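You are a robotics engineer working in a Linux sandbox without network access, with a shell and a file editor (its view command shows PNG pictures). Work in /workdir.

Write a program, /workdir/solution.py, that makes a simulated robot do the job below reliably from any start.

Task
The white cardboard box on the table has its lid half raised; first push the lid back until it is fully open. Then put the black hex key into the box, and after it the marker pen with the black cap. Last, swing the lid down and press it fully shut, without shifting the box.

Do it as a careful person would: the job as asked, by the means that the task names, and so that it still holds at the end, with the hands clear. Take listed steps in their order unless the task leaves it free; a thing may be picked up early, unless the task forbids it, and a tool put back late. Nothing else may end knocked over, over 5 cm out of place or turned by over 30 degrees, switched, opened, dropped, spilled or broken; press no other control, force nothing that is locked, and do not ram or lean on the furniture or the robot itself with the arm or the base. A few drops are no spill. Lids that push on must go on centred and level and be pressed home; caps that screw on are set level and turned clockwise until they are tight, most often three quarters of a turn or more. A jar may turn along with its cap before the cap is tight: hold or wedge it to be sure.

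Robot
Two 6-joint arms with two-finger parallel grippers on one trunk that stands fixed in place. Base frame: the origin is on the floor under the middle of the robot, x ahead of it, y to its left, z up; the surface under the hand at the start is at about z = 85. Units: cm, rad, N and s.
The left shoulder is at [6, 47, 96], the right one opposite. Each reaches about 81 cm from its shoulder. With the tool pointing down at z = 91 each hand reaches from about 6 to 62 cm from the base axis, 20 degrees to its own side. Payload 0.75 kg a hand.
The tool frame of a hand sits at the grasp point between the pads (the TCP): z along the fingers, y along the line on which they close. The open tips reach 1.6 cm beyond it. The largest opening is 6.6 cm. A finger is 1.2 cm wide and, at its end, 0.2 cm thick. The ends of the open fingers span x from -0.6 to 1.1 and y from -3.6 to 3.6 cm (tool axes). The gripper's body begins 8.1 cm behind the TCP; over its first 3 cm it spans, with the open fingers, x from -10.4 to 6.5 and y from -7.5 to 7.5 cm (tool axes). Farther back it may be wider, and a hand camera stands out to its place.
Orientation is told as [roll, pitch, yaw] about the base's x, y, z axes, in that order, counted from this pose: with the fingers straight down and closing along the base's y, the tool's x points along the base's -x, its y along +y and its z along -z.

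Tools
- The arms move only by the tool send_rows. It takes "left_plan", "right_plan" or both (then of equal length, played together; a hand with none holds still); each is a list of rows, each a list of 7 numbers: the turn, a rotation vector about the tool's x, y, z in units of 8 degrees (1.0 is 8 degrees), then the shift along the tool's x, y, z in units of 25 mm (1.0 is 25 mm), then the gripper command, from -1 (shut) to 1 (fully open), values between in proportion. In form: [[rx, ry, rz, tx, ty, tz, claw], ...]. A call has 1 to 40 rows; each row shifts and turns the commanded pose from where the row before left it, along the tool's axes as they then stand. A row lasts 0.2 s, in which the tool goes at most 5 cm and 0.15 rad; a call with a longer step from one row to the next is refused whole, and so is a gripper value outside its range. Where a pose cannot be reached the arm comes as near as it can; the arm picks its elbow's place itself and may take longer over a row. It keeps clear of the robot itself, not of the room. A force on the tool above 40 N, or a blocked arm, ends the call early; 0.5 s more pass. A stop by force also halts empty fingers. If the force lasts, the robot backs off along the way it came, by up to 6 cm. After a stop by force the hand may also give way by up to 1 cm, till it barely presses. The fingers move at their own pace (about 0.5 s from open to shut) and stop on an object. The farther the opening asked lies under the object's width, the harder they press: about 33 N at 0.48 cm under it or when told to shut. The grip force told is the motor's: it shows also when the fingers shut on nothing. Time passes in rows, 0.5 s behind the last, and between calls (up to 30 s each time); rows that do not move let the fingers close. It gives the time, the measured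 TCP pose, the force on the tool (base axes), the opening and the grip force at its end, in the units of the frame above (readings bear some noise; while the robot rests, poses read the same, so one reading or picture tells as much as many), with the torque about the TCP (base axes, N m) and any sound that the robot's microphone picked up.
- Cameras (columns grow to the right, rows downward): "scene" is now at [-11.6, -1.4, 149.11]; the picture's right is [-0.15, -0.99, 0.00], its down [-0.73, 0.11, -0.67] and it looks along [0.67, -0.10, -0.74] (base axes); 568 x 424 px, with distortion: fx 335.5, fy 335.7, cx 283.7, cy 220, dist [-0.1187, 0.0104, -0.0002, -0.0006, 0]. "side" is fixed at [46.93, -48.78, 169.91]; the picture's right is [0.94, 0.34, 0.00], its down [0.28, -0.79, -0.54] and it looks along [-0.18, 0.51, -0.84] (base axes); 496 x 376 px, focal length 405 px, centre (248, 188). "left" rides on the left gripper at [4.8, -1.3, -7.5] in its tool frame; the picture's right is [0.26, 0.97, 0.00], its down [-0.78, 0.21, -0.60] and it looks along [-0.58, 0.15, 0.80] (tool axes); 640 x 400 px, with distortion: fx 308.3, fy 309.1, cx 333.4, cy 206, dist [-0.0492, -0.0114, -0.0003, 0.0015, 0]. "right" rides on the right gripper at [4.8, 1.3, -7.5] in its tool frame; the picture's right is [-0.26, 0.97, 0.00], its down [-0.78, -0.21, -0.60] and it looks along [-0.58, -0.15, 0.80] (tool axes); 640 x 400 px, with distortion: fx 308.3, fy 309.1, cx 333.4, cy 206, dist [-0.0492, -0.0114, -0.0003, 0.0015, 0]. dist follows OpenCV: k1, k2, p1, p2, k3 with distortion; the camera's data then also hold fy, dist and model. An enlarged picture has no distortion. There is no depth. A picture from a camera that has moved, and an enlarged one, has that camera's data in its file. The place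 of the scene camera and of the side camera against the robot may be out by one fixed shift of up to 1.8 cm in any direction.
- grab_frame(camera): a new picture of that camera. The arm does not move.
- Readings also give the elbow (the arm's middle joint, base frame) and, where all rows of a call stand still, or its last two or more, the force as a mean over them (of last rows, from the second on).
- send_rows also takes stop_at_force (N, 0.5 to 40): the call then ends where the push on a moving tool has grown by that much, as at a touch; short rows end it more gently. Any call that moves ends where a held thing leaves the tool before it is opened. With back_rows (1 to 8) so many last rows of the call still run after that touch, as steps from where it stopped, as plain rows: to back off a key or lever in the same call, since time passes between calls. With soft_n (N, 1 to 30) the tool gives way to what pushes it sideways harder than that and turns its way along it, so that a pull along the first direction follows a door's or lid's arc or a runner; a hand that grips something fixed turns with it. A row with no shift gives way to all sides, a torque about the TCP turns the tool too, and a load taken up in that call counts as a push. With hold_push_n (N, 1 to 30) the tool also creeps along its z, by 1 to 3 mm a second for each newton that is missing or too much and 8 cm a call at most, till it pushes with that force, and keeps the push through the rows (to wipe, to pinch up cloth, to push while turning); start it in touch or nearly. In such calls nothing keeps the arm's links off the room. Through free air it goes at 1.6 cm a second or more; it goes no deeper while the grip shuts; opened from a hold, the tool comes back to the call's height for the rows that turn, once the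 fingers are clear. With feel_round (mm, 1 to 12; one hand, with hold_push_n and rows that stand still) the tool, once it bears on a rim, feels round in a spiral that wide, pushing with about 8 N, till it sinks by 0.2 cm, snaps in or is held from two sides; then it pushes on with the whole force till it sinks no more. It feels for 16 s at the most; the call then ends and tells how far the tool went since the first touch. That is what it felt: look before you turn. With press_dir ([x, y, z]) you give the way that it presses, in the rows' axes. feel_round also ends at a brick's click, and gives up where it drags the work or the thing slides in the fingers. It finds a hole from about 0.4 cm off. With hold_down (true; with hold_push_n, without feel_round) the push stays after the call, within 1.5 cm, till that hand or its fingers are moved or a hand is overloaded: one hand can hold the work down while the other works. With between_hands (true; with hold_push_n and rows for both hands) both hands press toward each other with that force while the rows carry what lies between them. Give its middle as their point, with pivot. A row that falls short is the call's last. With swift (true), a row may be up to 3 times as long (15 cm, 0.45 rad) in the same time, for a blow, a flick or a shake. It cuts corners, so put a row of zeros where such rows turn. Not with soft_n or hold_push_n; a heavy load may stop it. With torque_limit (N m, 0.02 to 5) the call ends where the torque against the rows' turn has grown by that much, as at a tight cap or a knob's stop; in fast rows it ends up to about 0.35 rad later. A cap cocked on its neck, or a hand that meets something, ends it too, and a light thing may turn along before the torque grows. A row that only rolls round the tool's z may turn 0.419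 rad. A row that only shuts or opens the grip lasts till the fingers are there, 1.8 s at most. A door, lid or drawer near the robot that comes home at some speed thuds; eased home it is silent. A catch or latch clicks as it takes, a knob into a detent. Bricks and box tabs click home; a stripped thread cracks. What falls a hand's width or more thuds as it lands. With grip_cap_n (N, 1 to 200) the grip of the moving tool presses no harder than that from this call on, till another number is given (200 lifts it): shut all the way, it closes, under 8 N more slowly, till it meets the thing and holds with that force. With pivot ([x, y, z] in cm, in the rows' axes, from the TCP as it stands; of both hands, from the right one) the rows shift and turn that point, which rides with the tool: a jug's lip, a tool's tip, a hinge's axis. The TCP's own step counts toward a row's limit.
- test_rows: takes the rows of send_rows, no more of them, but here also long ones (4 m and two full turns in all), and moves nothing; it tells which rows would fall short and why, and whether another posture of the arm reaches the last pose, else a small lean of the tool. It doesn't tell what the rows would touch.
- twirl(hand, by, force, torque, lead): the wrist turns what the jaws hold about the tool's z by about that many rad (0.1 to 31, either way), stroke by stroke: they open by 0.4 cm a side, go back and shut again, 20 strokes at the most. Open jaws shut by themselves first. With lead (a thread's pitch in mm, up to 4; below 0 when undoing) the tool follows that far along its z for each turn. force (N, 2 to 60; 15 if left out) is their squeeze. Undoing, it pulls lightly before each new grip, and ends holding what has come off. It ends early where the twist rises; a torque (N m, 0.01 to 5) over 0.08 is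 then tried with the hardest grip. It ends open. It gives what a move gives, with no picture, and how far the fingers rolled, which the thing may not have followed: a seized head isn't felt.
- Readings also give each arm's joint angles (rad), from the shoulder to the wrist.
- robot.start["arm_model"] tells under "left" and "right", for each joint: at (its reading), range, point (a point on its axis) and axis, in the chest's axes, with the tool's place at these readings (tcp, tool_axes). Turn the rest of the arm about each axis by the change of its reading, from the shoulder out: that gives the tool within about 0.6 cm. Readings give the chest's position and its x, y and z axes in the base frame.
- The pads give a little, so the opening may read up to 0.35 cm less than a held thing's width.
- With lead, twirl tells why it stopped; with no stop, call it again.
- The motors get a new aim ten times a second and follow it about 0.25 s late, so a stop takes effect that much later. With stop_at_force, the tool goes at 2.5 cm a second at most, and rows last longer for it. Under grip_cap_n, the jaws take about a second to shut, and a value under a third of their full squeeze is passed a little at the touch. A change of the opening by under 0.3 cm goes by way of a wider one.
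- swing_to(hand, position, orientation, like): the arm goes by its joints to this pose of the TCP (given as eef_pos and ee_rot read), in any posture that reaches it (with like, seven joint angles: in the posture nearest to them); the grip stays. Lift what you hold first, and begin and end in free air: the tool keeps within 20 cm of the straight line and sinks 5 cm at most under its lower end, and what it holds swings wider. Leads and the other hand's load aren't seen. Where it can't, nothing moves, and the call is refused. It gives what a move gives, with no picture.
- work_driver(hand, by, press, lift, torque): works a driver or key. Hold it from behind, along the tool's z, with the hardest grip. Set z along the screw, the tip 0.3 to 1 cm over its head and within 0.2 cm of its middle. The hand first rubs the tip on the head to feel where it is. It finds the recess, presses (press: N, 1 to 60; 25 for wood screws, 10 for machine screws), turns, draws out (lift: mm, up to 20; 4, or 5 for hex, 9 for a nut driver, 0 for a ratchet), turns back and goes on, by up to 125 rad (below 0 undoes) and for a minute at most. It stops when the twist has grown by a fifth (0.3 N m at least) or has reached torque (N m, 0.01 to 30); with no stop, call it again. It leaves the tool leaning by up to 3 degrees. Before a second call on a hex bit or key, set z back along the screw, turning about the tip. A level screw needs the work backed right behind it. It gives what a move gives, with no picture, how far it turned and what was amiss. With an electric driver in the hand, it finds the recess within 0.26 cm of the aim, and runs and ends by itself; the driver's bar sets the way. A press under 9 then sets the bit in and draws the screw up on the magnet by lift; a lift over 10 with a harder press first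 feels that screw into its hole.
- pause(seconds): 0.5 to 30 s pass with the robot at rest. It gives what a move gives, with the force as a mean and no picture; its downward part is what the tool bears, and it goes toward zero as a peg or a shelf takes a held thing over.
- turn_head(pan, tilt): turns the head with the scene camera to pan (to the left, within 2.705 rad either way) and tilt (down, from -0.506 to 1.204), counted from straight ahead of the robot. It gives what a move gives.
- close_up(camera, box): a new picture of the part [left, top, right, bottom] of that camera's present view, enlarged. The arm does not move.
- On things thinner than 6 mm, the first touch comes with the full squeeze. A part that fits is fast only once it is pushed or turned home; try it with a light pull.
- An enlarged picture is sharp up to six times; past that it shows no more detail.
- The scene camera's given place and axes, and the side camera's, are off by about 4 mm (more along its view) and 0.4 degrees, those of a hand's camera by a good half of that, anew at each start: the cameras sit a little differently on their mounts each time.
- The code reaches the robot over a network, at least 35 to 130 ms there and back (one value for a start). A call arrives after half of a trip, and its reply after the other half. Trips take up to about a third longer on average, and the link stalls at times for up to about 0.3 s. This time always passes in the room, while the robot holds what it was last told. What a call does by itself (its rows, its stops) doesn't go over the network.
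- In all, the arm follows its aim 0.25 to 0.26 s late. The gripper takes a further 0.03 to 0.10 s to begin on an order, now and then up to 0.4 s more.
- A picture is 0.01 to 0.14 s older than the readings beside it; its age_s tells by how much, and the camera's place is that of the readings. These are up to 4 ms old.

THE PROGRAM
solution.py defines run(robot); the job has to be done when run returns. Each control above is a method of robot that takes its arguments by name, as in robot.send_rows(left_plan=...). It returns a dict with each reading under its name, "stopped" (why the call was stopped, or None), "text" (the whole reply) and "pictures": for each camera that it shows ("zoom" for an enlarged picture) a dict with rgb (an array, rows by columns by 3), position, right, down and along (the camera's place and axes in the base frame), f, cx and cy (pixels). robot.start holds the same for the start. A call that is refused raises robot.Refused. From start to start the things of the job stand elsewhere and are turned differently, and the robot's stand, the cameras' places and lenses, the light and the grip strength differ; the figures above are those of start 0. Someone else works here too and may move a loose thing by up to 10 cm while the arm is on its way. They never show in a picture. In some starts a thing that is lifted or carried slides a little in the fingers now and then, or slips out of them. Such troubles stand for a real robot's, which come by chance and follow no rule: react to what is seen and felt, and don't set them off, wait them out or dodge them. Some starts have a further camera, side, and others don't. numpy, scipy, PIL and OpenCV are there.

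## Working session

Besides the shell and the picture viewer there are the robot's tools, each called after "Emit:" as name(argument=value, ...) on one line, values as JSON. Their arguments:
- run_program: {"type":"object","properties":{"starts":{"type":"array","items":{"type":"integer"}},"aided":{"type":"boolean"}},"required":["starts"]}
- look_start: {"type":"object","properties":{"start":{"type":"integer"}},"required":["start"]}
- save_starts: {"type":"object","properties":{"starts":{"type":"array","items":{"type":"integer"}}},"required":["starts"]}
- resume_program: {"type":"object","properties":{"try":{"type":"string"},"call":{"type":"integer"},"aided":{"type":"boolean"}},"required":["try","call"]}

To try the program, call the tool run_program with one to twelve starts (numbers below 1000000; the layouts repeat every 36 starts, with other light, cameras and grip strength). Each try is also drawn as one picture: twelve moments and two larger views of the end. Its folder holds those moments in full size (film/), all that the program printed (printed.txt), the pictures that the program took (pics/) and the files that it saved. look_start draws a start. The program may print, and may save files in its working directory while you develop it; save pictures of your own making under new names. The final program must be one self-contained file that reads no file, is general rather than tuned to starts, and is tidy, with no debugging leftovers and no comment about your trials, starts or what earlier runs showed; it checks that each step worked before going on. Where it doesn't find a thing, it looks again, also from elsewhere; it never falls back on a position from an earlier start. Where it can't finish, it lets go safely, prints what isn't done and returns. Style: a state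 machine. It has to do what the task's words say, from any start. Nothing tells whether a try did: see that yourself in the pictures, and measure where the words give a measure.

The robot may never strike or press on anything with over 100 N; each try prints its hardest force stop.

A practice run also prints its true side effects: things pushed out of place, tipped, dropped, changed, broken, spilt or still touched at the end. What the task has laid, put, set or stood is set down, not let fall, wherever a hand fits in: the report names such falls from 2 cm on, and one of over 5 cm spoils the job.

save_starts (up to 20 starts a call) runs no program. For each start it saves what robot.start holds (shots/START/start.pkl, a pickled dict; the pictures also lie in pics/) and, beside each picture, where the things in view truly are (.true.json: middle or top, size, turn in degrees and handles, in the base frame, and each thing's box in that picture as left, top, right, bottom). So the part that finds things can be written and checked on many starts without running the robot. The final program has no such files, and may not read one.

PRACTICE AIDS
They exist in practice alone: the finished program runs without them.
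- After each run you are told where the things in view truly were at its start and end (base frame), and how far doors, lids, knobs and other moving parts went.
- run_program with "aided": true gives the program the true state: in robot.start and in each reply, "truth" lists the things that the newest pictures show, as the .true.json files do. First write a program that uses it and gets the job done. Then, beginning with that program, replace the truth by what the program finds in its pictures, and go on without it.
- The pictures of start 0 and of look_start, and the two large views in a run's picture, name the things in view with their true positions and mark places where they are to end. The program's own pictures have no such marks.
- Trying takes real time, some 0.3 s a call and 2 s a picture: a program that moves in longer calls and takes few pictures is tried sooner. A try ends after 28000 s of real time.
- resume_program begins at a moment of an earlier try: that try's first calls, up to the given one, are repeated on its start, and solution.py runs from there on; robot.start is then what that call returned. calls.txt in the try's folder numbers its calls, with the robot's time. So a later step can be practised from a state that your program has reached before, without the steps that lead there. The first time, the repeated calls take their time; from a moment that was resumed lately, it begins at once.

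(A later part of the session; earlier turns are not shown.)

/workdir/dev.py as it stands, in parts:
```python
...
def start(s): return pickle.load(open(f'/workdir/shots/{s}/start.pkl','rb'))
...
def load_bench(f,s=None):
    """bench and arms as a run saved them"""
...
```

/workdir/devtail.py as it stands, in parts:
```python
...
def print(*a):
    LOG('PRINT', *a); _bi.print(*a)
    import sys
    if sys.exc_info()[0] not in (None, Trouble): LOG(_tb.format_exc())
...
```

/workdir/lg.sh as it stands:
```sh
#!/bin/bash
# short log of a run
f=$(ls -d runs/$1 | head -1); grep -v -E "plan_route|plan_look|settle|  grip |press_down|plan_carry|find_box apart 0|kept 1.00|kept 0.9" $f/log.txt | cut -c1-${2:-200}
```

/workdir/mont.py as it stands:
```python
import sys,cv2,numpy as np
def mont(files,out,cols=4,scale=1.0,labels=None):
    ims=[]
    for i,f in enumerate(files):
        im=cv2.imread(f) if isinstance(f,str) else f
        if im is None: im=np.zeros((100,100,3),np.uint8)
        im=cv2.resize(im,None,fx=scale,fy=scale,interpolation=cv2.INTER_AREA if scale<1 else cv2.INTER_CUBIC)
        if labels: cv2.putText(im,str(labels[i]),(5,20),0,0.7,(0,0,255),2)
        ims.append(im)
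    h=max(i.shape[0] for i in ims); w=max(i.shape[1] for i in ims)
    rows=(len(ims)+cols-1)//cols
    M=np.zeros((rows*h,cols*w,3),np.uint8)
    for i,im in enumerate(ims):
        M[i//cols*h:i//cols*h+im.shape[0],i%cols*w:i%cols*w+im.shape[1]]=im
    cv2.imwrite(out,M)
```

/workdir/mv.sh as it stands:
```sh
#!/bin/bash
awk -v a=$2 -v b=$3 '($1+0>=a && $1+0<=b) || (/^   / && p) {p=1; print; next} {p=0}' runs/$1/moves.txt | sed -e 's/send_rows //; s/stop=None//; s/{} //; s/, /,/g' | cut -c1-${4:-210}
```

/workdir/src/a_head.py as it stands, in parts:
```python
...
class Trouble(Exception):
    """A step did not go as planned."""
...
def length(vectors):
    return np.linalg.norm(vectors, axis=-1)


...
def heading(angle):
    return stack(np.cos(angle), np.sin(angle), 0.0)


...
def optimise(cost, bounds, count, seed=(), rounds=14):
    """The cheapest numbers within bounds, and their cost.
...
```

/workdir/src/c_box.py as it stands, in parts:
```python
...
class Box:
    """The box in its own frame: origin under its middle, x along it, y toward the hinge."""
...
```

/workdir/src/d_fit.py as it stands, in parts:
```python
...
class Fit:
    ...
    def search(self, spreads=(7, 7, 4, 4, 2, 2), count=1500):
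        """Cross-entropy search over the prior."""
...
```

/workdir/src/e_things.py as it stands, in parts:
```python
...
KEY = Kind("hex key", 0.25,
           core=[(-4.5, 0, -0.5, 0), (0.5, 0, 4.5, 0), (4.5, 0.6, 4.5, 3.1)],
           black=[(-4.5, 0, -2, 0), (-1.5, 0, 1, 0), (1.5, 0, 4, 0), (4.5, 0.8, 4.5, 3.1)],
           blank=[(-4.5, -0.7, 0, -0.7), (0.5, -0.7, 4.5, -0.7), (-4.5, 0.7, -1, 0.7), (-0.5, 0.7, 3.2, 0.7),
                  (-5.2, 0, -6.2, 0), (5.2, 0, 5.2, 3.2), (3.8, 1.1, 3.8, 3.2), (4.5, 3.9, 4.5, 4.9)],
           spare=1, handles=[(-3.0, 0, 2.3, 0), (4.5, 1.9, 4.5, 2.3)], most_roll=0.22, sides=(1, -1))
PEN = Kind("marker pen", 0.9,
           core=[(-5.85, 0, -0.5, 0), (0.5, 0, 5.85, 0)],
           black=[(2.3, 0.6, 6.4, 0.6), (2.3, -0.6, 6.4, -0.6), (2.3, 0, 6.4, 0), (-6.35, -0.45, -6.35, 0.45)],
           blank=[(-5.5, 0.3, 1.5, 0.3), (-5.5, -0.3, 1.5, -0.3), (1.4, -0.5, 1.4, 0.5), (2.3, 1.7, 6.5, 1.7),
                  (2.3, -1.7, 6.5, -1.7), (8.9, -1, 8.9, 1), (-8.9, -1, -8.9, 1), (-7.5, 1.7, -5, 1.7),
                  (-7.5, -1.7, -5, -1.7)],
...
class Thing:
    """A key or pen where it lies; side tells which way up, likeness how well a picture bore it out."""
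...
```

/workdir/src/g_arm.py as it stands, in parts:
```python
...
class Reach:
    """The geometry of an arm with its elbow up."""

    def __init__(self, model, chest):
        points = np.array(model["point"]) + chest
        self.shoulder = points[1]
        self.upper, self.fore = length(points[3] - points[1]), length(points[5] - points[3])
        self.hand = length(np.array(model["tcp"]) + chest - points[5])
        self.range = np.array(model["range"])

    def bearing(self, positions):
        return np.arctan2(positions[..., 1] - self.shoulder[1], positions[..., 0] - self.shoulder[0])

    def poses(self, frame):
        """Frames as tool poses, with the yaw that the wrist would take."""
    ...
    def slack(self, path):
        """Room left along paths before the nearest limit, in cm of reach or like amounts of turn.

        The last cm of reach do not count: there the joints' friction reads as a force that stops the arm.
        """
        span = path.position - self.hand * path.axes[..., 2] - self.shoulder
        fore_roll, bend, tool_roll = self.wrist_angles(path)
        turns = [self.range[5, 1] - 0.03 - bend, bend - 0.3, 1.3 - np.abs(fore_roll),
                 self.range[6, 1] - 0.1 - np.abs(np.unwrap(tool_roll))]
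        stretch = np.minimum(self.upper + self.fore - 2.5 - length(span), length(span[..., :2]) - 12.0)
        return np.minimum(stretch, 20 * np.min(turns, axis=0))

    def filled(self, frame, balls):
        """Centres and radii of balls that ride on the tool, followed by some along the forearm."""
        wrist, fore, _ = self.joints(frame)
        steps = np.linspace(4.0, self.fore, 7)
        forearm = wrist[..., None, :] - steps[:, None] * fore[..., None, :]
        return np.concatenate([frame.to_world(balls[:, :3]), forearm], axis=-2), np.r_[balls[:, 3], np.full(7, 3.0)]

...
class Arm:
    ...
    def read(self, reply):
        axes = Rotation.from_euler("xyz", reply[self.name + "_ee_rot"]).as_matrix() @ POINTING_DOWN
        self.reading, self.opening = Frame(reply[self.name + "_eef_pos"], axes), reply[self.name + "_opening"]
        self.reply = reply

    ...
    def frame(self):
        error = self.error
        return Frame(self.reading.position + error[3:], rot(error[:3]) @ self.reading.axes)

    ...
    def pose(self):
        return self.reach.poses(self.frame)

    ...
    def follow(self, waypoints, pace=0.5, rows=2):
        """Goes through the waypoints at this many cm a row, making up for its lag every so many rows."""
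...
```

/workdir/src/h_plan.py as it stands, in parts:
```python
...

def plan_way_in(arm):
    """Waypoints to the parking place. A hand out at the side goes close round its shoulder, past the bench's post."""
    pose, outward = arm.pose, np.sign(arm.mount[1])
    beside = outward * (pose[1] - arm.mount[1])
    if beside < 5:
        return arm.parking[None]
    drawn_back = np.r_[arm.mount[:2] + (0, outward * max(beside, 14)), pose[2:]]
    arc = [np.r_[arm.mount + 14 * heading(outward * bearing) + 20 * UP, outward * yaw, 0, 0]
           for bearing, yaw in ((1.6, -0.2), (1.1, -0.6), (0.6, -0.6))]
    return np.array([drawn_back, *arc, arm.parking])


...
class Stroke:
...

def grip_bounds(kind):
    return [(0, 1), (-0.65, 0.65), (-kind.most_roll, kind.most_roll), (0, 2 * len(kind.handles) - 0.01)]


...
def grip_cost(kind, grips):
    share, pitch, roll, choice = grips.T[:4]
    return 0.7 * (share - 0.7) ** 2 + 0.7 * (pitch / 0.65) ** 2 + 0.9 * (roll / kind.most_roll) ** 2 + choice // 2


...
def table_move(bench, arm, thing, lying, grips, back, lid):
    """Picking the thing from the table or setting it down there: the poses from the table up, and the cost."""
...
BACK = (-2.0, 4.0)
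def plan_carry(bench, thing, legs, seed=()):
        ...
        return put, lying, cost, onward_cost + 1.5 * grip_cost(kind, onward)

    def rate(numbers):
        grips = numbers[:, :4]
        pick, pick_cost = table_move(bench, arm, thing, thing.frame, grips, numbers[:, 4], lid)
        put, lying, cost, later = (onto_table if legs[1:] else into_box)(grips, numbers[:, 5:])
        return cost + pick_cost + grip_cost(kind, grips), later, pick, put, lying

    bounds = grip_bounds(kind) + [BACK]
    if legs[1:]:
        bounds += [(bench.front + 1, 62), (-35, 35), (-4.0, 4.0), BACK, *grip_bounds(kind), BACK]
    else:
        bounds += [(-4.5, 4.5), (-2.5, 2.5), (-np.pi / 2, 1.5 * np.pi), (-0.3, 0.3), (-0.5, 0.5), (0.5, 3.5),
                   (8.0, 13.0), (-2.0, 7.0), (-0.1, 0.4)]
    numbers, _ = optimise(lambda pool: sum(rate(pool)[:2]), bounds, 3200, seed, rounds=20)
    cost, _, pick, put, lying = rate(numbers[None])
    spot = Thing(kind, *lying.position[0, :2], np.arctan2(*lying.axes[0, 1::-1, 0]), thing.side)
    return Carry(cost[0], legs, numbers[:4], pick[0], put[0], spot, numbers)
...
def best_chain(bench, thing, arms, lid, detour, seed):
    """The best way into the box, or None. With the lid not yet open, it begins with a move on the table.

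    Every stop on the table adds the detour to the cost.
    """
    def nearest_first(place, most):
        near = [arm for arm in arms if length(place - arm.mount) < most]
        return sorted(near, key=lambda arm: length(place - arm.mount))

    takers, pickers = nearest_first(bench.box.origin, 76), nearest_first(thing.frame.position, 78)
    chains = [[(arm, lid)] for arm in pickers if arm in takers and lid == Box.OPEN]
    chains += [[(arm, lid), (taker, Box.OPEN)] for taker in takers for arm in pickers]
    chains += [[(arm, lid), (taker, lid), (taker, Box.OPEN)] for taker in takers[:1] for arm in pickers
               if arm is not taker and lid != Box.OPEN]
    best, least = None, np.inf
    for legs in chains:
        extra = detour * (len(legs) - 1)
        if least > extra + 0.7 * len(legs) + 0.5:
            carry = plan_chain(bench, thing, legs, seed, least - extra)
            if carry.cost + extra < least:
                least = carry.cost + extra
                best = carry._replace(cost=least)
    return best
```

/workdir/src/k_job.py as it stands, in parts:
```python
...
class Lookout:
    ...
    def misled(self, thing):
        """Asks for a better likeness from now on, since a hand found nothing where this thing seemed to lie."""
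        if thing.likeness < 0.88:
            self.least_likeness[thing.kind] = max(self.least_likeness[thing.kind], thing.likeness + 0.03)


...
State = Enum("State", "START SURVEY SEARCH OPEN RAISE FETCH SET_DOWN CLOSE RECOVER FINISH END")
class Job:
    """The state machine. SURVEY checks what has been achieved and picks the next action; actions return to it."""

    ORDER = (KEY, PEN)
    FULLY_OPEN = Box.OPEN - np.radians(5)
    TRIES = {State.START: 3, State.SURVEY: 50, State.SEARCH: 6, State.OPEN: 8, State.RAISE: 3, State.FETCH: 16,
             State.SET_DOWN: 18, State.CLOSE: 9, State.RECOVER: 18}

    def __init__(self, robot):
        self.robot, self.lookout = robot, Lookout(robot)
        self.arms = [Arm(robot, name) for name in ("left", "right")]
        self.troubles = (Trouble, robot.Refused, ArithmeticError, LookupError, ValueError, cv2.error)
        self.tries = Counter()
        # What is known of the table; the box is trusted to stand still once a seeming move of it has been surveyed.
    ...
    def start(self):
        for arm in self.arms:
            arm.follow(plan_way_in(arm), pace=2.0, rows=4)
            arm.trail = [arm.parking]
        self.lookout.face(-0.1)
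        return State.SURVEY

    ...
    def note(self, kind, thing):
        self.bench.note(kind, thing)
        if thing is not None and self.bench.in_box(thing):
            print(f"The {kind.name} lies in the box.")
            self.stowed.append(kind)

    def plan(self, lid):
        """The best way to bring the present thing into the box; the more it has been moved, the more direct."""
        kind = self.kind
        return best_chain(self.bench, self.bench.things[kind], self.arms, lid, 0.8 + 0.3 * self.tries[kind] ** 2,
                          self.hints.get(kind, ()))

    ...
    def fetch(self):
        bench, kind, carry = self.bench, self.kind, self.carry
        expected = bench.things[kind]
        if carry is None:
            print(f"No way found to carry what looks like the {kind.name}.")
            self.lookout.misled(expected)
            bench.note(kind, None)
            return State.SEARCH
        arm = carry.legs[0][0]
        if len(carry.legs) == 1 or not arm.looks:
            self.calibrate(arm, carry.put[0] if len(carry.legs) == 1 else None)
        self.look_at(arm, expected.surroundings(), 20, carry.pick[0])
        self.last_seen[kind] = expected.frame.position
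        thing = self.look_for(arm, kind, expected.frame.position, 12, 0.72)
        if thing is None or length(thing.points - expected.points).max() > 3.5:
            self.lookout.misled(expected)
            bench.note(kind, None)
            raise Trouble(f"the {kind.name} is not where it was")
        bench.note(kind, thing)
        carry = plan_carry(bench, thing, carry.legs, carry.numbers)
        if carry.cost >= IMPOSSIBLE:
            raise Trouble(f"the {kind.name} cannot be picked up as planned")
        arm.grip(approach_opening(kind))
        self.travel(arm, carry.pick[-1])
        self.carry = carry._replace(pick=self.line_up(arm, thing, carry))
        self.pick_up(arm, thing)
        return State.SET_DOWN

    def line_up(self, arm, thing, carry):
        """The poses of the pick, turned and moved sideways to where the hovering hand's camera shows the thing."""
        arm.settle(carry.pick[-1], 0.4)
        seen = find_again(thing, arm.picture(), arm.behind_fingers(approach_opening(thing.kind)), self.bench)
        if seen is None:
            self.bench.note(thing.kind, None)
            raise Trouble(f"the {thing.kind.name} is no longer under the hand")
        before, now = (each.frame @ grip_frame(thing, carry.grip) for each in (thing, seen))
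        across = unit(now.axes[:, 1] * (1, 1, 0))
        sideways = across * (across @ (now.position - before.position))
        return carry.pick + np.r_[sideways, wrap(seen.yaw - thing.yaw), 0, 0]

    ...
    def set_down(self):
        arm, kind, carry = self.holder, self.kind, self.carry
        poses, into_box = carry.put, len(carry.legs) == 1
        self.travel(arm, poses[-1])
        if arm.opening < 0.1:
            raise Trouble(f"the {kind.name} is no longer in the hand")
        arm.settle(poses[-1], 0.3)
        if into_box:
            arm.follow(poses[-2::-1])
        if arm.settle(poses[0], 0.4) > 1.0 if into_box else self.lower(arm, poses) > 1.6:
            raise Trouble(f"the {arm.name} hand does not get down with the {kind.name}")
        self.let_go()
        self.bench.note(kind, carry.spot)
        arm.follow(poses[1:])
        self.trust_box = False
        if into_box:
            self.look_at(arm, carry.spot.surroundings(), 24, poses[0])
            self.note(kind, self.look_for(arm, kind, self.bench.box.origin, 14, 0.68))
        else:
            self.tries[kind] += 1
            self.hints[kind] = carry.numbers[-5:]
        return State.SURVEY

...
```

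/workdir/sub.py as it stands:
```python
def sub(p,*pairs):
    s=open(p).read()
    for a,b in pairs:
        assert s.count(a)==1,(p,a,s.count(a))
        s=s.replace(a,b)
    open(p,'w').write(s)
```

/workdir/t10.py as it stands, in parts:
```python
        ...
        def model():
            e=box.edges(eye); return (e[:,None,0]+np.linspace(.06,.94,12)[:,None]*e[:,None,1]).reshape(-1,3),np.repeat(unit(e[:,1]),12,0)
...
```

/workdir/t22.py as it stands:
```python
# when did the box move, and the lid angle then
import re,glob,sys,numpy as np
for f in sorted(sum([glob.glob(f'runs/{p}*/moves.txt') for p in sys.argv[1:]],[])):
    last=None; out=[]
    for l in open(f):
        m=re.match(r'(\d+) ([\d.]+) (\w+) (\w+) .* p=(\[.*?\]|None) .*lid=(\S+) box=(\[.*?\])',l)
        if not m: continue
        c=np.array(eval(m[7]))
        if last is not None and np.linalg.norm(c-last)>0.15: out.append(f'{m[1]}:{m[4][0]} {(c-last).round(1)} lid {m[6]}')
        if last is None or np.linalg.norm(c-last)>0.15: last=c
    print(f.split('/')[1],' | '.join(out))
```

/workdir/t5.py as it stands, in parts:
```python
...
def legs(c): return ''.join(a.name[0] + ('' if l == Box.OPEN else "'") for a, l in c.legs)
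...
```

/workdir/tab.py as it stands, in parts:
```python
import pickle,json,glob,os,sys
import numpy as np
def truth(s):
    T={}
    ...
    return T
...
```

```bash
cd /workdir
bash mv.sh 039_start87 1 6 110; bash lg.sh 039_start110 175 | awk '{n=substr($0,2,3)+0} n>=60 && n<=290' | grep -v -E "measure_box|calibrate|learn|=====" | head -50; grep plan_carry runs/039_start110/log.txt | awk '{n=substr($0,2,3)+0} n>=100 && n<=230' | cut -c1-110 | head -30
```

```text
1 1.4 left rows=4 p=[23.01,56.5,128.38] r=[0.358,-0.244,-0.703] F=[6.6,3.8,13.2] o=6.59 g=0.0  lid=74.9 box=[5
2 2.8 left rows=4 p=[14.8,58.39,128.34] r=[0.36,-0.253,-0.705] F=[3.3,4.3,3.9] o=6.59 g=0.0  lid=74.9 box=[50.
3 3.5 left rows=4 p=[14.04,58.52,128.38] r=[0.365,-0.251,-0.703] F=[4.0,3.8,6.3] o=6.59 g=0.1  lid=74.9 box=[5
      left hand out of reach,approached as far as the arm can: row 1 (row 1: joint 5 at its end (1 is at the s
4 4.3 left rows=4 p=[13.97,58.58,128.33] r=[0.365,-0.25,-0.703] F=[3.7,3.7,10.9] o=6.59 g=0.1  lid=74.9 box=[5
      left hand out of reach,approached as far as the arm can: row 1 (row 1: joint 5 at its end (1 is at the s
5 5.1 left rows=4 p=[13.89,58.67,128.29] r=[0.367,-0.249,-0.703] F=[3.9,4.2,9.4] o=6.59 g=0.1  lid=74.9 box=[5
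      left hand out of reach,approached as far as the arm can: row 1 (row 1: joint 5 at its end (1 is at the s
[103   141s]   find marker pen [ 56.08 -21.19] yaw 279 side 1 sc 0.97 | err [-1.02  1.81] 1 z 85.9 (0.6s)
[104   141s]   find hex key [57.81 -4.73] yaw 208 side 1 sc 1.00 | err [-1.06  1.61] -0 z 85.2 (0.7s)
[104   141s] next_action marker pen [ 56.08 -21.19] yaw 279 side 1 sc 0.97 | err [-1.02  1.81] 1 z 85.9 ; hex key [57.81 -4.73] yaw 208 side 1 sc 1.00 | err [-1.06  1.61] -0 z
[104   141s]   plan hex key lid 150 rl cost 3.69 grip [ 0.65  0.63 -0.05  1.7 ] spot [46.08  0.66] (9.5s)
[128   189s]   look_for hex key [58.37 -4.87] yaw 207 side 1 sc 1.00 | err [-0.5   1.46] -1 z 85.2 (0.2s)
[142   212s]   find_again None (0.0s)
[142   212s] PRINT FETCH: the hex key is no longer under the hand
[155   227s]   find marker pen [ 56.01 -21.07] yaw 279 side 1 sc 0.97 | err [-1.09  1.93] 1 z 85.9 (0.5s)
[156   227s]   find hex key [65.2 -6.3] yaw 193 side 1 sc 1.00 | err [-0.92  1.7 ] -1 z 85.2 (0.6s)
[156   227s] next_action marker pen [ 56.01 -21.07] yaw 279 side 1 sc 0.97 | err [-1.09  1.93] 1 z 85.9 ; hex key [65.2 -6.3] yaw 193 side 1 sc 1.00 | err [-0.92  1.7 ] -1 z 8
[156   227s]   plan hex key lid 150 rl cost 5.32 grip [ 1.    0.64 -0.04  0.97] spot [46.07  1.44] (4.5s)
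[167   251s]   look_for hex key [65.88 -6.29] yaw 192 side 1 sc 1.00 | err [-0.25  1.71] -2 z 85.2 (0.2s)
[167   251s] PRINT FETCH: the hex key cannot be picked up as planned
[179   268s]   find marker pen [ 56.02 -21.09] yaw 279 side 1 sc 0.98 | err [-1.08  1.91] 1 z 85.9 (0.6s)
[180   268s]   find hex key [65.07 -6.32] yaw 194 side 1 sc 1.00 | err [-1.05  1.68] -0 z 85.2 (0.6s)
[180   268s] next_action marker pen [ 56.02 -21.09] yaw 279 side 1 sc 0.98 | err [-1.08  1.91] 1 z 85.9 ; hex key [65.07 -6.32] yaw 194 side 1 sc 1.00 | err [-1.05  1.68] -0 z
[180   268s]   plan hex key lid 150 rl cost 6.42 grip [ 1.    0.64 -0.03  0.07] spot [43.93  5.64] (4.0s)
[192   292s]   look_for hex key [65.85 -6.33] yaw 192 side 1 sc 1.00 | err [-0.27  1.67] -2 z 85.2 (0.2s)
[192   292s] PRINT FETCH: the hex key cannot be picked up as planned
[205   312s]   find marker pen [ 56.1  -21.18] yaw 279 side 1 sc 0.97 | err [-1.    1.82] 1 z 85.9 (0.6s)
[206   312s]   find hex key [65.04 -6.24] yaw 194 side 1 sc 1.00 | err [-1.09  1.75] -0 z 85.2 (0.7s)
[206   312s] next_action marker pen [ 56.1  -21.18] yaw 279 side 1 sc 0.97 | err [-1.    1.82] 1 z 85.9 ; hex key [65.04 -6.24] yaw 194 side 1 sc 1.00 | err [-1.09  1.75] -0 z
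[206   312s]   plan hex key lid 150 rl cost 5.21 grip [ 1.    0.63 -0.05  0.5 ] spot [46.31  1.38] (5.1s)
[217   337s]   look_for hex key [65.92 -6.36] yaw 193 side 1 sc 1.00 | err [-0.2   1.64] -1 z 85.2 (0.2s)
[217   337s] PRINT FETCH: the hex key cannot be picked up as planned
[229   354s]   find marker pen [ 56.1 -21.2] yaw 279 side 1 sc 0.98 | err [-1.   1.8] 1 z 85.9 (0.6s)
[230   354s]   find hex key [65.09 -6.24] yaw 193 side 1 sc 1.00 | err [-1.04  1.75] -1 z 85.2 (0.6s)
[230   354s] next_action marker pen [ 56.1 -21.2] yaw 279 side 1 sc 0.98 | err [-1.   1.8] 1 z 85.9 ; hex key [65.09 -6.24] yaw 193 side 1 sc 1.00 | err [-1.04  1.75] -1 z 85.
[230   354s]   plan hex key lid 150 rl cost 5.78 grip [ 1.    0.64 -0.02  0.74] spot [43.59 -4.87] (4.5s)
[240   377s]   look_for hex key [65.95 -6.24] yaw 194 side 1 sc 1.00 | err [-0.18  1.76] 0 z 85.2 (0.2s)
[240   377s] PRINT FETCH: the hex key cannot be picked up as planned
[252   394s]   find marker pen [ 56.05 -21.05] yaw 279 side 1 sc 0.98 | err [-1.05  1.95] 1 z 85.9 (0.6s)
[253   394s]   find hex key [65.11 -6.26] yaw 194 side 1 sc 1.00 | err [-1.01  1.74] -0 z 85.2 (0.7s)
[253   394s] next_action marker pen [ 56.05 -21.05] yaw 279 side 1 sc 0.98 | err [-1.05  1.95] 1 z 85.9 ; hex key [65.11 -6.26] yaw 194 side 1 sc 1.00 | err [-1.01  1.74] -0 z
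[253   394s]   plan hex key lid 150 rl cost 5.22 grip [ 1.    0.63 -0.04  0.01] spot [46.1   1.82] (4.7s)
[264   417s]   look_for hex key [65.9  -6.33] yaw 192 side 1 sc 1.00 | err [-0.22  1.67] -2 z 85.2 (0.2s)
[264   417s] PRINT FETCH: the hex key cannot be picked up as planned
[277   437s]   find marker pen [ 56.02 -21.02] yaw 280 side 1 sc 0.98 | err [-1.08  1.98] 2 z 85.9 (0.6s)
[278   437s]   find hex key [65.23 -6.24] yaw 193 side 1 sc 1.00 | err [-0.89  1.76] -1 z 85.2 (0.6s)
[278   437s] next_action marker pen [ 56.02 -21.02] yaw 280 side 1 sc 0.98 | err [-1.08  1.98] 2 z 85.9 ; hex key [65.23 -6.24] yaw 193 side 1 sc 1.00 | err [-0.89  1.76] -1 z
[278   437s]   plan hex key lid 150 rl cost 5.91 grip [1.   0.65 0.   0.72] spot [47.78  0.35] (4.4s)
[290   461s]   look_for hex key [65.87 -6.36] yaw 193 side 1 sc 1.00 | err [-0.25  1.63] -1 z 85.2 (0.2s)
[290   461s] PRINT FETCH: the hex key cannot be picked up as planned
[104   141s]   plan_carry l cost 55.18 grip [ 0.   -0.65  0.22  2.6 ] (1.9s)
[104   141s]   plan_carry rl cost 1.62 grip [ 0.65  0.63 -0.05  1.7 ] (2.4s)
[104   141s]   plan_carry l cost 1.27 grip [0.98 0.34 0.1  0.6 ] (2.0s)
[104   141s]   plan_carry ll cost 55.91 grip [ 0.59 -0.65  0.22  2.99] (3.1s)
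[128   189s]   plan_carry rl cost 1.38 grip [ 0.92  0.56 -0.04  1.86] (2.6s)
[156   227s]   plan_carry rl cost 3.41 grip [ 1.    0.64 -0.04  0.97] (2.7s)
[156   227s]   plan_carry l cost 1.11 grip [0.98 0.35 0.05 0.1 ] (1.8s)
[167   251s]   plan_carry rl cost 20.83 grip [1.   0.65 0.16 0.08] (2.6s)
[180   268s]   plan_carry rl cost 4.72 grip [ 1.    0.64 -0.03  0.07] (2.4s)
[180   268s]   plan_carry l cost 0.90 grip [1.   0.24 0.05 0.79] (1.7s)
[192   292s]   plan_carry rl cost 17.37 grip [1.   0.65 0.12 0.53] (2.3s)
[206   312s]   plan_carry rl cost 3.30 grip [ 1.    0.63 -0.05  0.5 ] (3.0s)
[206   312s]   plan_carry l cost 1.11 grip [0.97 0.35 0.05 0.59] (2.1s)
[217   337s]   plan_carry rl cost 26.25 grip [ 1.    0.64 -0.12  0.55] (2.6s)
[230   354s]   plan_carry rl cost 3.63 grip [ 1.    0.64 -0.02  0.74] (2.6s)
[230   354s]   plan_carry l cost 1.35 grip [ 0.43 -0.47  0.04  0.54] (1.9s)
```

Emit:
save_starts(starts=[87,51,44,80,152,188,159,195,231,267,47,48,53,55,69,70,83,84,224,260])

```text
shots/87: start.pkl, pics/000_scene.true.json, pics/000_right.true.json, pics/000_left.true.json, pics/000_side.true.json
shots/51: start.pkl, pics/000_scene.true.json, pics/000_right.true.json, pics/000_left.true.json, pics/000_side.true.json
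shots/44: start.pkl, pics/000_scene.true.json, pics/000_right.true.json, pics/000_left.true.json, pics/000_side.true.json
shots/80: start.pkl, pics/000_scene.true.json, pics/000_right.true.json, pics/000_left.true.json, pics/000_side.true.json
shots/152: start.pkl, pics/000_scene.true.json, pics/000_right.true.json, pics/000_left.true.json, pics/000_side.true.json
shots/188: start.pkl, pics/000_scene.true.json, pics/000_right.true.json, pics/000_left.true.json, pics/000_side.true.json
shots/159: start.pkl, pics/000_scene.true.json, pics/000_right.true.json, pics/000_left.true.json, pics/000_side.true.json
shots/195: start.pkl, pics/000_scene.true.json, pics/000_right.true.json, pics/000_left.true.json, pics/000_side.true.json
shots/231: start.pkl, pics/000_scene.true.json, pics/000_right.true.json, pics/000_left.true.json, pics/000_side.true.json
shots/267: start.pkl, pics/000_scene.true.json, pics/000_right.true.json, pics/000_left.true.json, pics/000_side.true.json
shots/47: start.pkl, pics/000_scene.true.json, pics/000_right.true.json, pics/000_left.true.json, pics/000_side.true.json
shots/48: start.pkl, pics/000_scene.true.json, pics/000_right.true.json, pics/000_left.true.json, pics/000_side.true.json
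shots/53: start.pkl, pics/000_scene.true.json, pics/000_right.true.json, pics/000_left.true.json, pics/000_side.true.json
shots/55: start.pkl, pics/000_scene.true.json, pics/000_right.true.json, pics/000_left.true.json, pics/000_side.true.json
shots/69: start.pkl, pics/000_scene.true.json, pics/000_right.true.json, pics/000_left.true.json, pics/000_side.true.json
shots/70: start.pkl, pics/000_scene.true.json, pics/000_right.true.json, pics/000_left.true.json, pics/000_side.true.json
shots/83: start.pkl, pics/000_scene.true.json, pics/000_right.true.json, pics/000_left.true.json, pics/000_side.true.json
shots/84: start.pkl, pics/000_scene.true.json, pics/000_right.true.json, pics/000_left.true.json, pics/000_side.true.json
shots/224: start.pkl, pics/000_scene.true.json, pics/000_right.true.json, pics/000_left.true.json, pics/000_side.true.json
shots/260: start.pkl, pics/000_scene.true.json, pics/000_right.true.json, pics/000_left.true.json, pics/000_side.true.json
```

```bash
cd /workdir; cat > t29.py <<'E'
from dev import *
n=0
for s in sorted(map(int,os.listdir('shots')),key=lambda s:(s%36,s)):
    st=start(s); n+=1
    for h in ('left','right'):
        l,r,j=st[h+'_eef_pos'],st[h+'_ee_rot'],st[h+'_joint angles']
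        if np.abs(r).max()>0.1 or abs(j[4])>0.1 or abs(l[1])>50 or l[2]>120: print(s%36,s,h,np.round(l),np.round(r,2),np.round(j,2))
print(n)
E
python t29.py
```

```text
8 8 left [ 26.  77. 115.] [-0.01  0.01  0.  ] [-0.97  0.06  0.    1.21 -0.    1.89 -0.97]
11 11 left [ 26.  64. 114.] [-0.02  0.02  0.  ] [-0.71 -0.24  0.    1.55 -0.    1.87 -0.71]
11 83 left [ 26.  65. 114.] [-0.02  0.02  0.  ] [-0.71 -0.24  0.    1.55  0.    1.87 -0.71]
12 12 left [ 25.  66. 114.] [-0.02  0.02  0.  ] [-0.79 -0.24  0.    1.55 -0.    1.86 -0.79]
15 15 left [ 27.  76. 114.] [-0.01  0.01  0.  ] [-0.95  0.06  0.    1.21 -0.    1.89 -0.95]
15 51 left [ 27.  77. 115.] [-0.    0.01  0.  ] [-0.96  0.06  0.    1.21 -0.    1.88 -0.95]
15 87 left [ 30.  54. 128.] [ 0.36 -0.24 -0.7 ] [-0.29 -0.37  0.    1.19 -0.    1.89 -0.95]
15 267 left [ 27.  77. 115.] [-0.01  0.01 -0.  ] [-0.96  0.06  0.    1.21 -0.    1.88 -0.96]
17 17 left [ 26.  65. 114.] [-0.02  0.02  0.  ] [-0.74 -0.25  0.    1.56 -0.    1.85 -0.74]
17 53 left [ 26.  65. 114.] [-0.02  0.02  0.  ] [-0.74 -0.25  0.    1.57 -0.    1.85 -0.74]
19 19 left [ 26.  64. 115.] [ 0. -0.  0.] [-0.69 -0.27  0.    1.57  0.    1.85 -0.69]
19 55 left [ 26.  64. 115.] [ 0. -0.  0.] [-0.7  -0.27  0.    1.56  0.    1.84 -0.69]
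27 99 left [ 22.  79. 115.] [ 0. -0.  0.] [-1.1   0.06  0.    1.2   0.    1.89 -1.09]
33 33 left [ 25.  66. 114.] [-0.02  0.02  0.  ] [-0.81 -0.24  0.    1.55 -0.    1.86 -0.81]
33 69 left [ 25.  66. 114.] [-0.02  0.02  0.  ] [-0.81 -0.25  0.    1.56 -0.    1.86 -0.81]
34 34 left [ 25.  66. 114.] [-0.02  0.02  0.  ] [-0.8  -0.24  0.    1.55 -0.    1.86 -0.8 ]
80
```

```bash
cd /workdir; python - <<'E'
from sub import sub
sub('src/h_plan.py',
('''def plan_way_in(arm):
    """Waypoints to the parking place. A hand out at the side goes close round its shoulder, past the bench's post."""
''','''def plan_way_in(arm, wary):
    """Waypoints to the parking place.

    A hand so far out at the side that the bench's post may stand in its way goes close round its shoulder; if wary,
    so does any hand beyond the shoulder.
    """
'''),
("    if beside < 5:\n","    if beside < (5 if wary else 22):\n"),
("(0, outward * max(beside, 14)), pose[2:]]","(0, outward * max(beside, 14)), pose[2:4], 0, 0]"))
sub('src/k_job.py',("plan_way_in(arm), pace","plan_way_in(arm, self.tries[State.START] > 1), pace"))
E
cat > t31.py <<'E'
from dev import *
bench,arms=load_bench('runs/039_start110/'+sorted(os.listdir('runs/039_start110'))[0]) if 0 else load_bench(sorted(glob.glob('runs/039_start110/bench*'))[1])
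bench.filled[:]=False; bench.things={}; bench._fields={}; bench.box=Box(50,40,0,0)
arm=arms[1]
def reach(kind,rel,P,R):
    b=[(0,1),(-P,P),(-R,R),(0,2*len(kind.handles)-.01),BACK]; best=0
    for d in np.arange(62,82,1.0):
        p=arm.reach.shoulder+d*heading(0.5); th=Thing(kind,p[0],p[1],0.5+rel,1)
        n,c=optimise(lambda n: table_move(bench,arm,th,th.frame,n[:,:4],n[:,4],0)[1],b,600,rounds=8)
        if c>3: break
        best=d
    return best
for kind,sets in ((KEY,[(.65,.22),(.9,.22),(.9,.4)]),(PEN,[(.65,.45),(.9,.45),(.9,.7)])):
    for P,R in sets: print(kind.name,P,R,[int(reach(kind,np.radians(a),P,R)) for a in range(0,360,30)],flush=True)
E
python t31.py; python - <<'E'
from dev import *
o=[]
for s in range(36):
    T=truth(s)
    for k in ('hex key','marker pen'):
        if k in T:
            c=np.array(T[k][0]['centre'][:2]); o.append((round(float(min(length(c-(6,47)),length(c-(6,-47))))),s,k[:3]))
print(sorted(o)[::-1][:16])
E
```

```text
hex key 0.65 0.22 [73, 73, 69, 72, 75, 72, 72, 72, 71, 68, 67, 73]
hex key 0.9 0.22 [77, 75, 72, 76, 77, 75, 76, 75, 74, 72, 69, 75]
hex key 0.9 0.4 [77, 77, 73, 76, 78, 76, 76, 76, 75, 72, 70, 77]
marker pen 0.65 0.45 [73, 75, 71, 66, 70, 72, 70, 72, 70, 66, 70, 75]
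marker pen 0.9 0.45 [76, 77, 71, 66, 70, 75, 74, 75, 70, 66, 71, 77]
marker pen 0.9 0.7 [76, 77, 74, 71, 73, 75, 74, 75, 73, 71, 74, 77]
[(66, 2, 'hex'), (64, 6, 'hex'), (63, 12, 'hex'), (58, 33, 'hex'), (58, 5, 'hex'), (58, 1, 'hex'), (57, 26, 'hex'), (57, 7, 'hex'), (56, 29, 'hex'), (56, 2, 'mar'), (55, 35, 'hex'), (55, 23, 'hex'), (55, 20, 'hex'), (55, 14, 'hex'), (52, 12, 'mar'), (51, 34, 'hex')]
```

```bash
cd /workdir; python - <<'E'
from sub import sub
sub('src/h_plan.py',
('''def grip_bounds(kind):
    return [(0, 1), (-0.65, 0.65), (-kind.most_roll, kind.most_roll), (0, 2 * len(kind.handles) - 0.01)]
''','''def grip_bounds(kind, most_pitch=0.65):
    return [(0, 1), (-most_pitch, most_pitch), (-kind.most_roll, kind.most_roll), (0, 2 * len(kind.handles) - 0.01)]
'''),
('''    return 0.7 * (share - 0.7) ** 2 + 0.7 * (pitch / 0.65) ** 2 + 0.9 * (roll / kind.most_roll) ** 2 + choice // 2
''','''    leaning = 0.7 * (pitch / 0.65) ** 2 + 5 * np.maximum(np.abs(pitch) - 0.65, 0) + 0.9 * (roll / kind.most_roll) ** 2
    return 0.7 * (share - 0.7) ** 2 + leaning + choice // 2
'''),
("    bounds = grip_bounds(kind) + [BACK]\n","    bounds = grip_bounds(kind, 0.9 if length(thing.frame.position - arm.mount) > 67 else 0.65) + [BACK]\n"),
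("nearest_first(thing.frame.position, 78)","nearest_first(thing.frame.position, 81)"))
sub('src/g_arm.py',
('''    """The geometry of an arm with its elbow up."""

''','''    """The geometry of an arm with its elbow up."""

    RESERVE = 2.5

'''),
('''        self.range = np.array(model["range"])
''','''        self.range, self.reserve = np.array(model["range"]), self.RESERVE
'''),
("        The last cm of reach do not count: there","        A reserve of reach does not count: there"),
("self.upper + self.fore - 2.5 - length(span)","self.upper + self.fore - self.reserve - length(span)"))
sub('src/k_job.py',
('''            self.lookout.misled(expected)
            bench.note(kind, None)
            return State.SEARCH
''','''            self.lookout.misled(expected)
            self.stretch_further()
            bench.note(kind, None)
            return State.SEARCH
'''),
('''            raise Trouble(f"the {kind.name} cannot be picked up as planned")
''','''            print(f"The {kind.name} cannot be picked up as planned.")
            self.stretch_further()
            self.carry = self.plan(carry.legs[0][1])
            return State.FETCH
'''),
('''    def line_up(self, arm, thing, carry):''','''    def stretch_further(self):
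        """Lets the arms use more of their reach, till a thing has next been set down."""
        for arm in self.arms:
            arm.reach.reserve = max(arm.reach.reserve - 0.6, 0.7)

    def line_up(self, arm, thing, carry):'''),
('''        arm.follow(poses[1:])
        self.trust_box = False
''','''        arm.follow(poses[1:])
        self.trust_box = False
        for each in self.arms:
            each.reach.reserve = Reach.RESERVE
'''),
("State.RAISE: 3, State.FETCH: 16,","State.RAISE: 3, State.FETCH: 22,"))
E
python build.py dev; grep -B2 -A3 "seems to have" runs/039_start99/log.txt | cut -c1-150; echo; grep -B12 "fingers missed" runs/039_start122/log.txt | grep -v -E "settle|grip|plan_route|find_box" | cut -c1-150; python t22.py 039_ | cut -c1-300; python t18.py 039_start15 039_start120 | cut -c1-150
```

```text
2065 lines
[460   619s]   find_box apart 0.3 q 0.59 seen 0.69 (1.0s)
[462   622s]   find_box apart 65.6 q 0.51 seen 0.75 (1.2s)
[462   622s] PRINT FETCH: the box seems to have been moved
[462   622s] recover ========== cpu 197
[462   622s] survey ========== cpu 197
[462   622s]   plan_route left cost 0.68 gaps [ 6.26 10.3   8.97] to [ 28.    47.01 116.02   0.     0.     0.  ] (0.5s)

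[284   389s]   find_again marker pen [ 37.09 -29.2 ] yaw 297 side 1 sc 0.81 | err [-3.71 -6.6 ] -0 z 85.9 (0.0s)
[284   389s]   line_up [-1.8  -0.9   0.    0.09] (0.1s)
[290   395s] press_down [ 36.51 -28.03  87.19   2.04   0.01   0.08]
[291   398s]   press_down [ 36.54 -28.06  86.86   2.04   0.01   0.08] tipz 0.25 F [2.7, 0.9, 10.5] (0.0s)
[291   398s]   height right 0.13 (0.0s)
[292   400s] press_down [ 36.5  -28.08  86.84   2.04   0.01   0.08]
[293   401s]   press_down [ 36.5  -28.08  86.83   2.04   0.01   0.08] tipz 0.22 F [-3.2, -0.9, 7.8] (0.0s)
[295   404s] PRINT FETCH: the fingers missed the marker pen
039_start110 
039_start120 
039_start122 66:r [0.2 0.3 0. ] lid 77.7 | 645:l [-0.3  0.2  0. ] lid -0.0
039_start124 514:r [-0.2 -0.1  0. ] lid -0.0
039_start132 720:l [-0.2  0.1  0. ] lid -0.0
039_start15 395:l [-0.2  0.1  0. ] lid 150.0
039_start87 
039_start99 688:l [ 0.1 -0.1  0.1] lid -0.0 | 689:l [-0.2  0.1 -0.1] lid -0.0
039_start120 key r 165 34s g 33 o 0.45 0.42 0.42 first [0.3 1.5 2.2] last [0.  1.7 2. ] maxstep 0.2 
039_start120 key l 272 50s g 33 o 0.42 0.42 0.42 first [-1.8  1.6  3.7] last [-1.9  1.5  3.5] maxstep 0.1 
039_start120 pen r 375 34s g 33 o 1.54 1.54 1.54 first [-1.  -0.1  1.2] last [-1.2  0.1  1.2] maxstep 0.2 
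039_start120 pen l 487 5s g 32 o 1.57 1.54 1.54 first [-1.3 -0.   2.8] last [-1.  -0.2  3.1] maxstep 0.5 
039_start120 pen l 561 53s g 33 o 1.57 1.54 1.54 first [-1.4  0.   2.7] last [-1.7 -0.1  2.6] maxstep 0.1 
039_start15 key r 142 66s g 33 o 0.48 0.42 0.42 first [1.4 1.7 1.6] last [1.6 1.8 1.5] maxstep 0.4 LOST
039_start15 key r 254 29s g 33 o 0.44 0.42 0.42 first [ 1.5 -4.9  1.7] last [ 1.5 -5.   1.7] maxstep 0.1 
039_start15 key l 352 46s g 33 o 0.48 0.48 0.48 first [ 1.7 -2.2  2.7] last [ 2.4 -1.8  2.3] maxstep 0.3 
039_start15 pen r 450 38s g 33 o 1.55 1.55 1.55 first [0.7 0.  0.7] last [1.2 0.1 1. ] maxstep 0.4 
039_start15 pen l 566 58s g 33 o 1.56 1.55 1.56 first [-0.6  0.1  1.8] last [-1.6  0.1  1.6] maxstep 0.2 
```

```bash
cd /workdir; python - <<'E'
import glob,re,numpy as np
out=[]
for d in sorted(glob.glob('runs/03[14679]_start*')):
    L=open(d+'/log.txt').read().split('\n'); last=None
    for l in L:
        m=re.search(r'(look_for|find_again) (hex key|marker pen).* sc (\S+) \| err \[\s*(\S+)\s+(\S+)\s*\]',l)
        if not m: continue
        e=np.array([float(m[4]),float(m[5].strip(']'))])
        if m[1]=='look_for': last=e
        else: out.append((m[2][:3],float(m[3]),np.linalg.norm(e-last),d[5:]))
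for k in ('hex','mar'):
    t=np.array([o[1] for o in out if o[0]==k and o[2]<2.5]); print(k,len(t),np.sort(t)[:10], [(o[1],round(o[2],1),o[3]) for o in out if o[0]==k and o[2]>=2.5])
E
bash mv.sh 039_start122 60 69 175; ls runs/039_start122/pics | grep -E "^28[2-5]"
```

```text
hex 56 [0.82 0.84 0.84 0.85 0.85 0.86 0.86 0.87 0.87 0.87] []
mar 57 [0.79 0.81 0.82 0.82 0.84 0.84 0.85 0.86 0.86 0.89] [(0.81, np.float64(6.6), '034_start82'), (0.81, np.float64(8.0), '039_start122')]
60 105.6 right rows=2 p=[39.5,8.5,100.66] r=[0.737,-0.825,0.646] F=[-5.4,-6.6,-2.1] o=0.0 g=20.8  lid=74.9 box=[44.7,14.2,89.3] key=[44.1,-7.4,85.2] pen=[38.6,-28.2,85.9]
61 106.6 right rows=2 p=[39.26,8.67,100.68] r=[0.738,-0.823,0.646] F=[3.0,2.1,-1.0] o=0.0 g=20.3  lid=74.9 box=[44.7,14.2,89.3] key=[44.1,-7.4,85.2] pen=[38.6,-28.2,85.9]
62 107.5 right rows=2 p=[38.99,8.98,100.43] r=[0.736,-0.826,0.639] F=[15.0,16.3,-1.8] o=0.0 g=20.9  lid=74.9 box=[44.7,14.2,89.3] key=[44.1,-7.4,85.2] pen=[38.6,-28.2,85.9]
63 108.5 right rows=2 p=[38.78,8.96,100.55] r=[0.735,-0.815,0.637] F=[5.8,5.2,-6.8] o=0.0 g=20.5  lid=74.9 box=[44.7,14.2,89.3] key=[44.1,-7.4,85.2] pen=[38.6,-28.2,85.9]
64 109.6 right rows=2 p=[38.26,9.21,101.46] r=[0.74,-0.817,0.639] F=[6.1,7.2,-5.7] o=0.0 g=20.9  lid=75.3 box=[44.7,14.2,89.3] key=[44.1,-7.4,85.2] pen=[38.6,-28.2,85.9]
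65 110.3 right rows=1 p=[38.23,9.32,101.53] r=[0.733,-0.819,0.637] F=[0.2,-0.4,-7.4] o=0.0 g=20.7  lid=76.2 box=[44.8,14.3,89.3] key=[44.1,-7.4,85.2] pen=[38.6,-28.2,85.9]
66 111.1 right rows=1 p=[38.07,9.68,101.71] r=[0.733,-0.829,0.632] F=[6.7,7.5,-5.0] o=0.0 g=20.7  lid=77.7 box=[44.9,14.5,89.3] key=[44.1,-7.4,85.2] pen=[38.6,-28.2,85.9]
67 111.9 right rows=1 p=[37.87,9.79,101.71] r=[0.737,-0.813,0.62] F=[0.0,-0.5,-8.6] o=0.0 g=20.6  lid=78.0 box=[44.9,14.5,89.3] key=[44.1,-7.4,85.2] pen=[38.6,-28.2,85.9]
68 112.6 right rows=1 p=[37.59,10.08,101.82] r=[0.735,-0.819,0.621] F=[8.5,9.4,-3.9] o=0.0 g=20.3  lid=78.9 box=[44.9,14.5,89.3] key=[44.1,-7.4,85.2] pen=[38.6,-28.2,85.9]
69 113.4 right rows=1 p=[37.41,10.17,101.74] r=[0.73,-0.812,0.62] F=[2.4,2.3,-7.5] o=0.0 g=20.8  lid=79.6 box=[44.8,14.5,89.3] key=[44.1,-7.4,85.2] pen=[38.6,-28.2,85.9]
282_zoom.json
282_zoom.png
283_zoom.json
283_zoom.png
```

```bash
cd /workdir; ls runs/039_start122/pics | sed 's/\..*//' | uniq | tr '\n' ' ' | cut -c1-900; echo; grep -n -E "grab_frame|close_up" runs/039_start122/moves.txt | awk -F'[: ]' '$2<=284 {n++} END {print n}'; grep -n -E "grab_frame|close_up" runs/039_start122/moves.txt | awk -F'[: ]' '$2<=297 && $2>=270' | cut -c1-70;  bash mv.sh 039_start122 280 287 220 | sed 's/F=.*pen=/pen=/'
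```

```text
000_left 000_right 000_scene 000_side 008_scene 009_zoom 010_zoom 011_zoom 021_scene 023_scene 025_scene 026_right 028_scene 030_scene 032_scene 034_scene 036_scene 038_scene 040_scene 042_scene 044_scene 045_right 049_scene 051_scene 053_scene 055_scene 057_scene 120_scene 121_zoom 122_zoom 123_zoom 129_scene 131_scene 133_scene 134_left 136_scene 138_scene 140_scene 142_scene 144_scene 146_scene 148_scene 150_scene 152_scene 153_left 155_scene 157_scene 159_scene 161_scene 163_scene 165_scene 166_left 169_scene 171_scene 173_scene 175_scene 177_scene 179_scene 181_scene 183_scene 185_scene 186_left 201_left 207_left 208_scene 210_left 211_scene 213_left 214_scene 216_left 217_scene 219_left 220_scene 222_left 223_scene 225_left 226_scene 228_left 229_scene 231_left 232_scene 234_left 235_scene 237_left 238_scene 268_scene 270_scene 272_scene 274_left 281_scene 282_zoom 283_zoom 293_rig

90
277:277 378.8 grab_frame right rows=0 {'camera': 'right'} p=None r=Non
284:284 389.2 grab_frame right rows=0 {'camera': 'right'} p=None r=Non
280 385.5 right rows=1 p=[39.03,-28.5,102.17] r=[-0.075,0.063,1.899] pen=[38.6,-28.2,85.9]
281 386.6 right rows=3 p=[39.28,-27.81,99.87] r=[-0.11,-0.009,1.899] pen=[38.6,-28.2,85.9]
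282 388.0 right rows=4 p=[38.24,-27.32,95.53] r=[-0.087,-0.066,1.892] pen=[38.6,-28.2,85.9]
283 389.2 right rows=3 p=[37.78,-26.59,91.01] r=[-0.063,-0.108,1.894] pen=[40.7,-22.6,85.9]
284 389.2 grab_frame right rows=0 {'camera': 'right'} p=None r=None pen=[40.8,-22.6,85.9]
285 390.2 right rows=2 p=[36.63,-27.23,89.9] r=[-0.038,-0.103,1.936] pen=[40.8,-22.6,85.9]
286 391.4 right rows=3 p=[36.08,-27.62,90.76] r=[-0.078,-0.103,1.977] pen=[40.8,-22.6,85.9]
287 392.4 right rows=2 p=[36.15,-27.55,90.29] r=[-0.098,-0.103,1.977] pen=[40.8,-22.6,85.9]
```

```bash
cd /workdir; L=$(ls runs/039_start122/pics | grep -E "_right.png" | awk -F_ '$1+0>283' | head -3); echo $L; python - $L <<'E'
import sys
from mont import *
mont(['runs/039_start122/pics/'+f for f in sys.argv[1:]],'v.png',3,0.66)
E
```

```text
293_right.png 300_right.png 342_right.png
```

View /workdir/v.png

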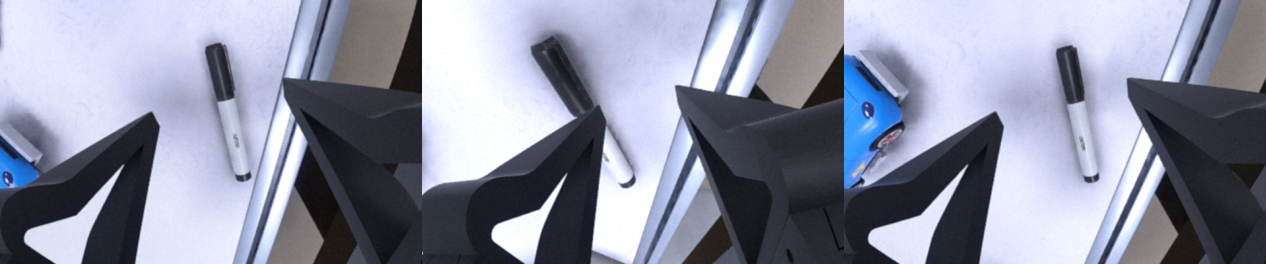

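```bash
cd /workdir; python - <<'E'
import glob,re,numpy as np
out=[]
for d in sorted(glob.glob('runs/03[14679]_start*')):
    L=open(d+'/log.txt').read().split('\n')
    for i,l in enumerate(L):
        m=re.search(r'line_up \[(.*?)\]',l)
        if m:
            v=np.array(m[1].split(),float); miss=any('missed' in x for x in L[i:i+14]); out.append((round(float(np.hypot(*v[:2])),2),float(v[3]),miss,d[5:]))
print(len(out)); print(sorted(out)[::-1][:10]); print([o for o in out if o[2]])
E
```

```text
115
[(2.01, 0.09, True, '039_start122'), (1.37, 0.07, True, '034_start82'), (1.1, -0.02, False, '039_start120'), (0.76, 0.07, False, '031_start5'), (0.68, -0.07, False, '031_start4'), (0.63, 0.02, False, '036_start95'), (0.62, 0.06, False, '036_start93'), (0.51, -0.03, False, '039_start15'), (0.47, 0.0, False, '039_start122'), (0.41, 0.01, False, '031_start1')]
[(1.37, 0.07, True, '034_start82'), (0.03, 0.04, True, '036_start91'), (2.01, 0.09, True, '039_start122')]
```

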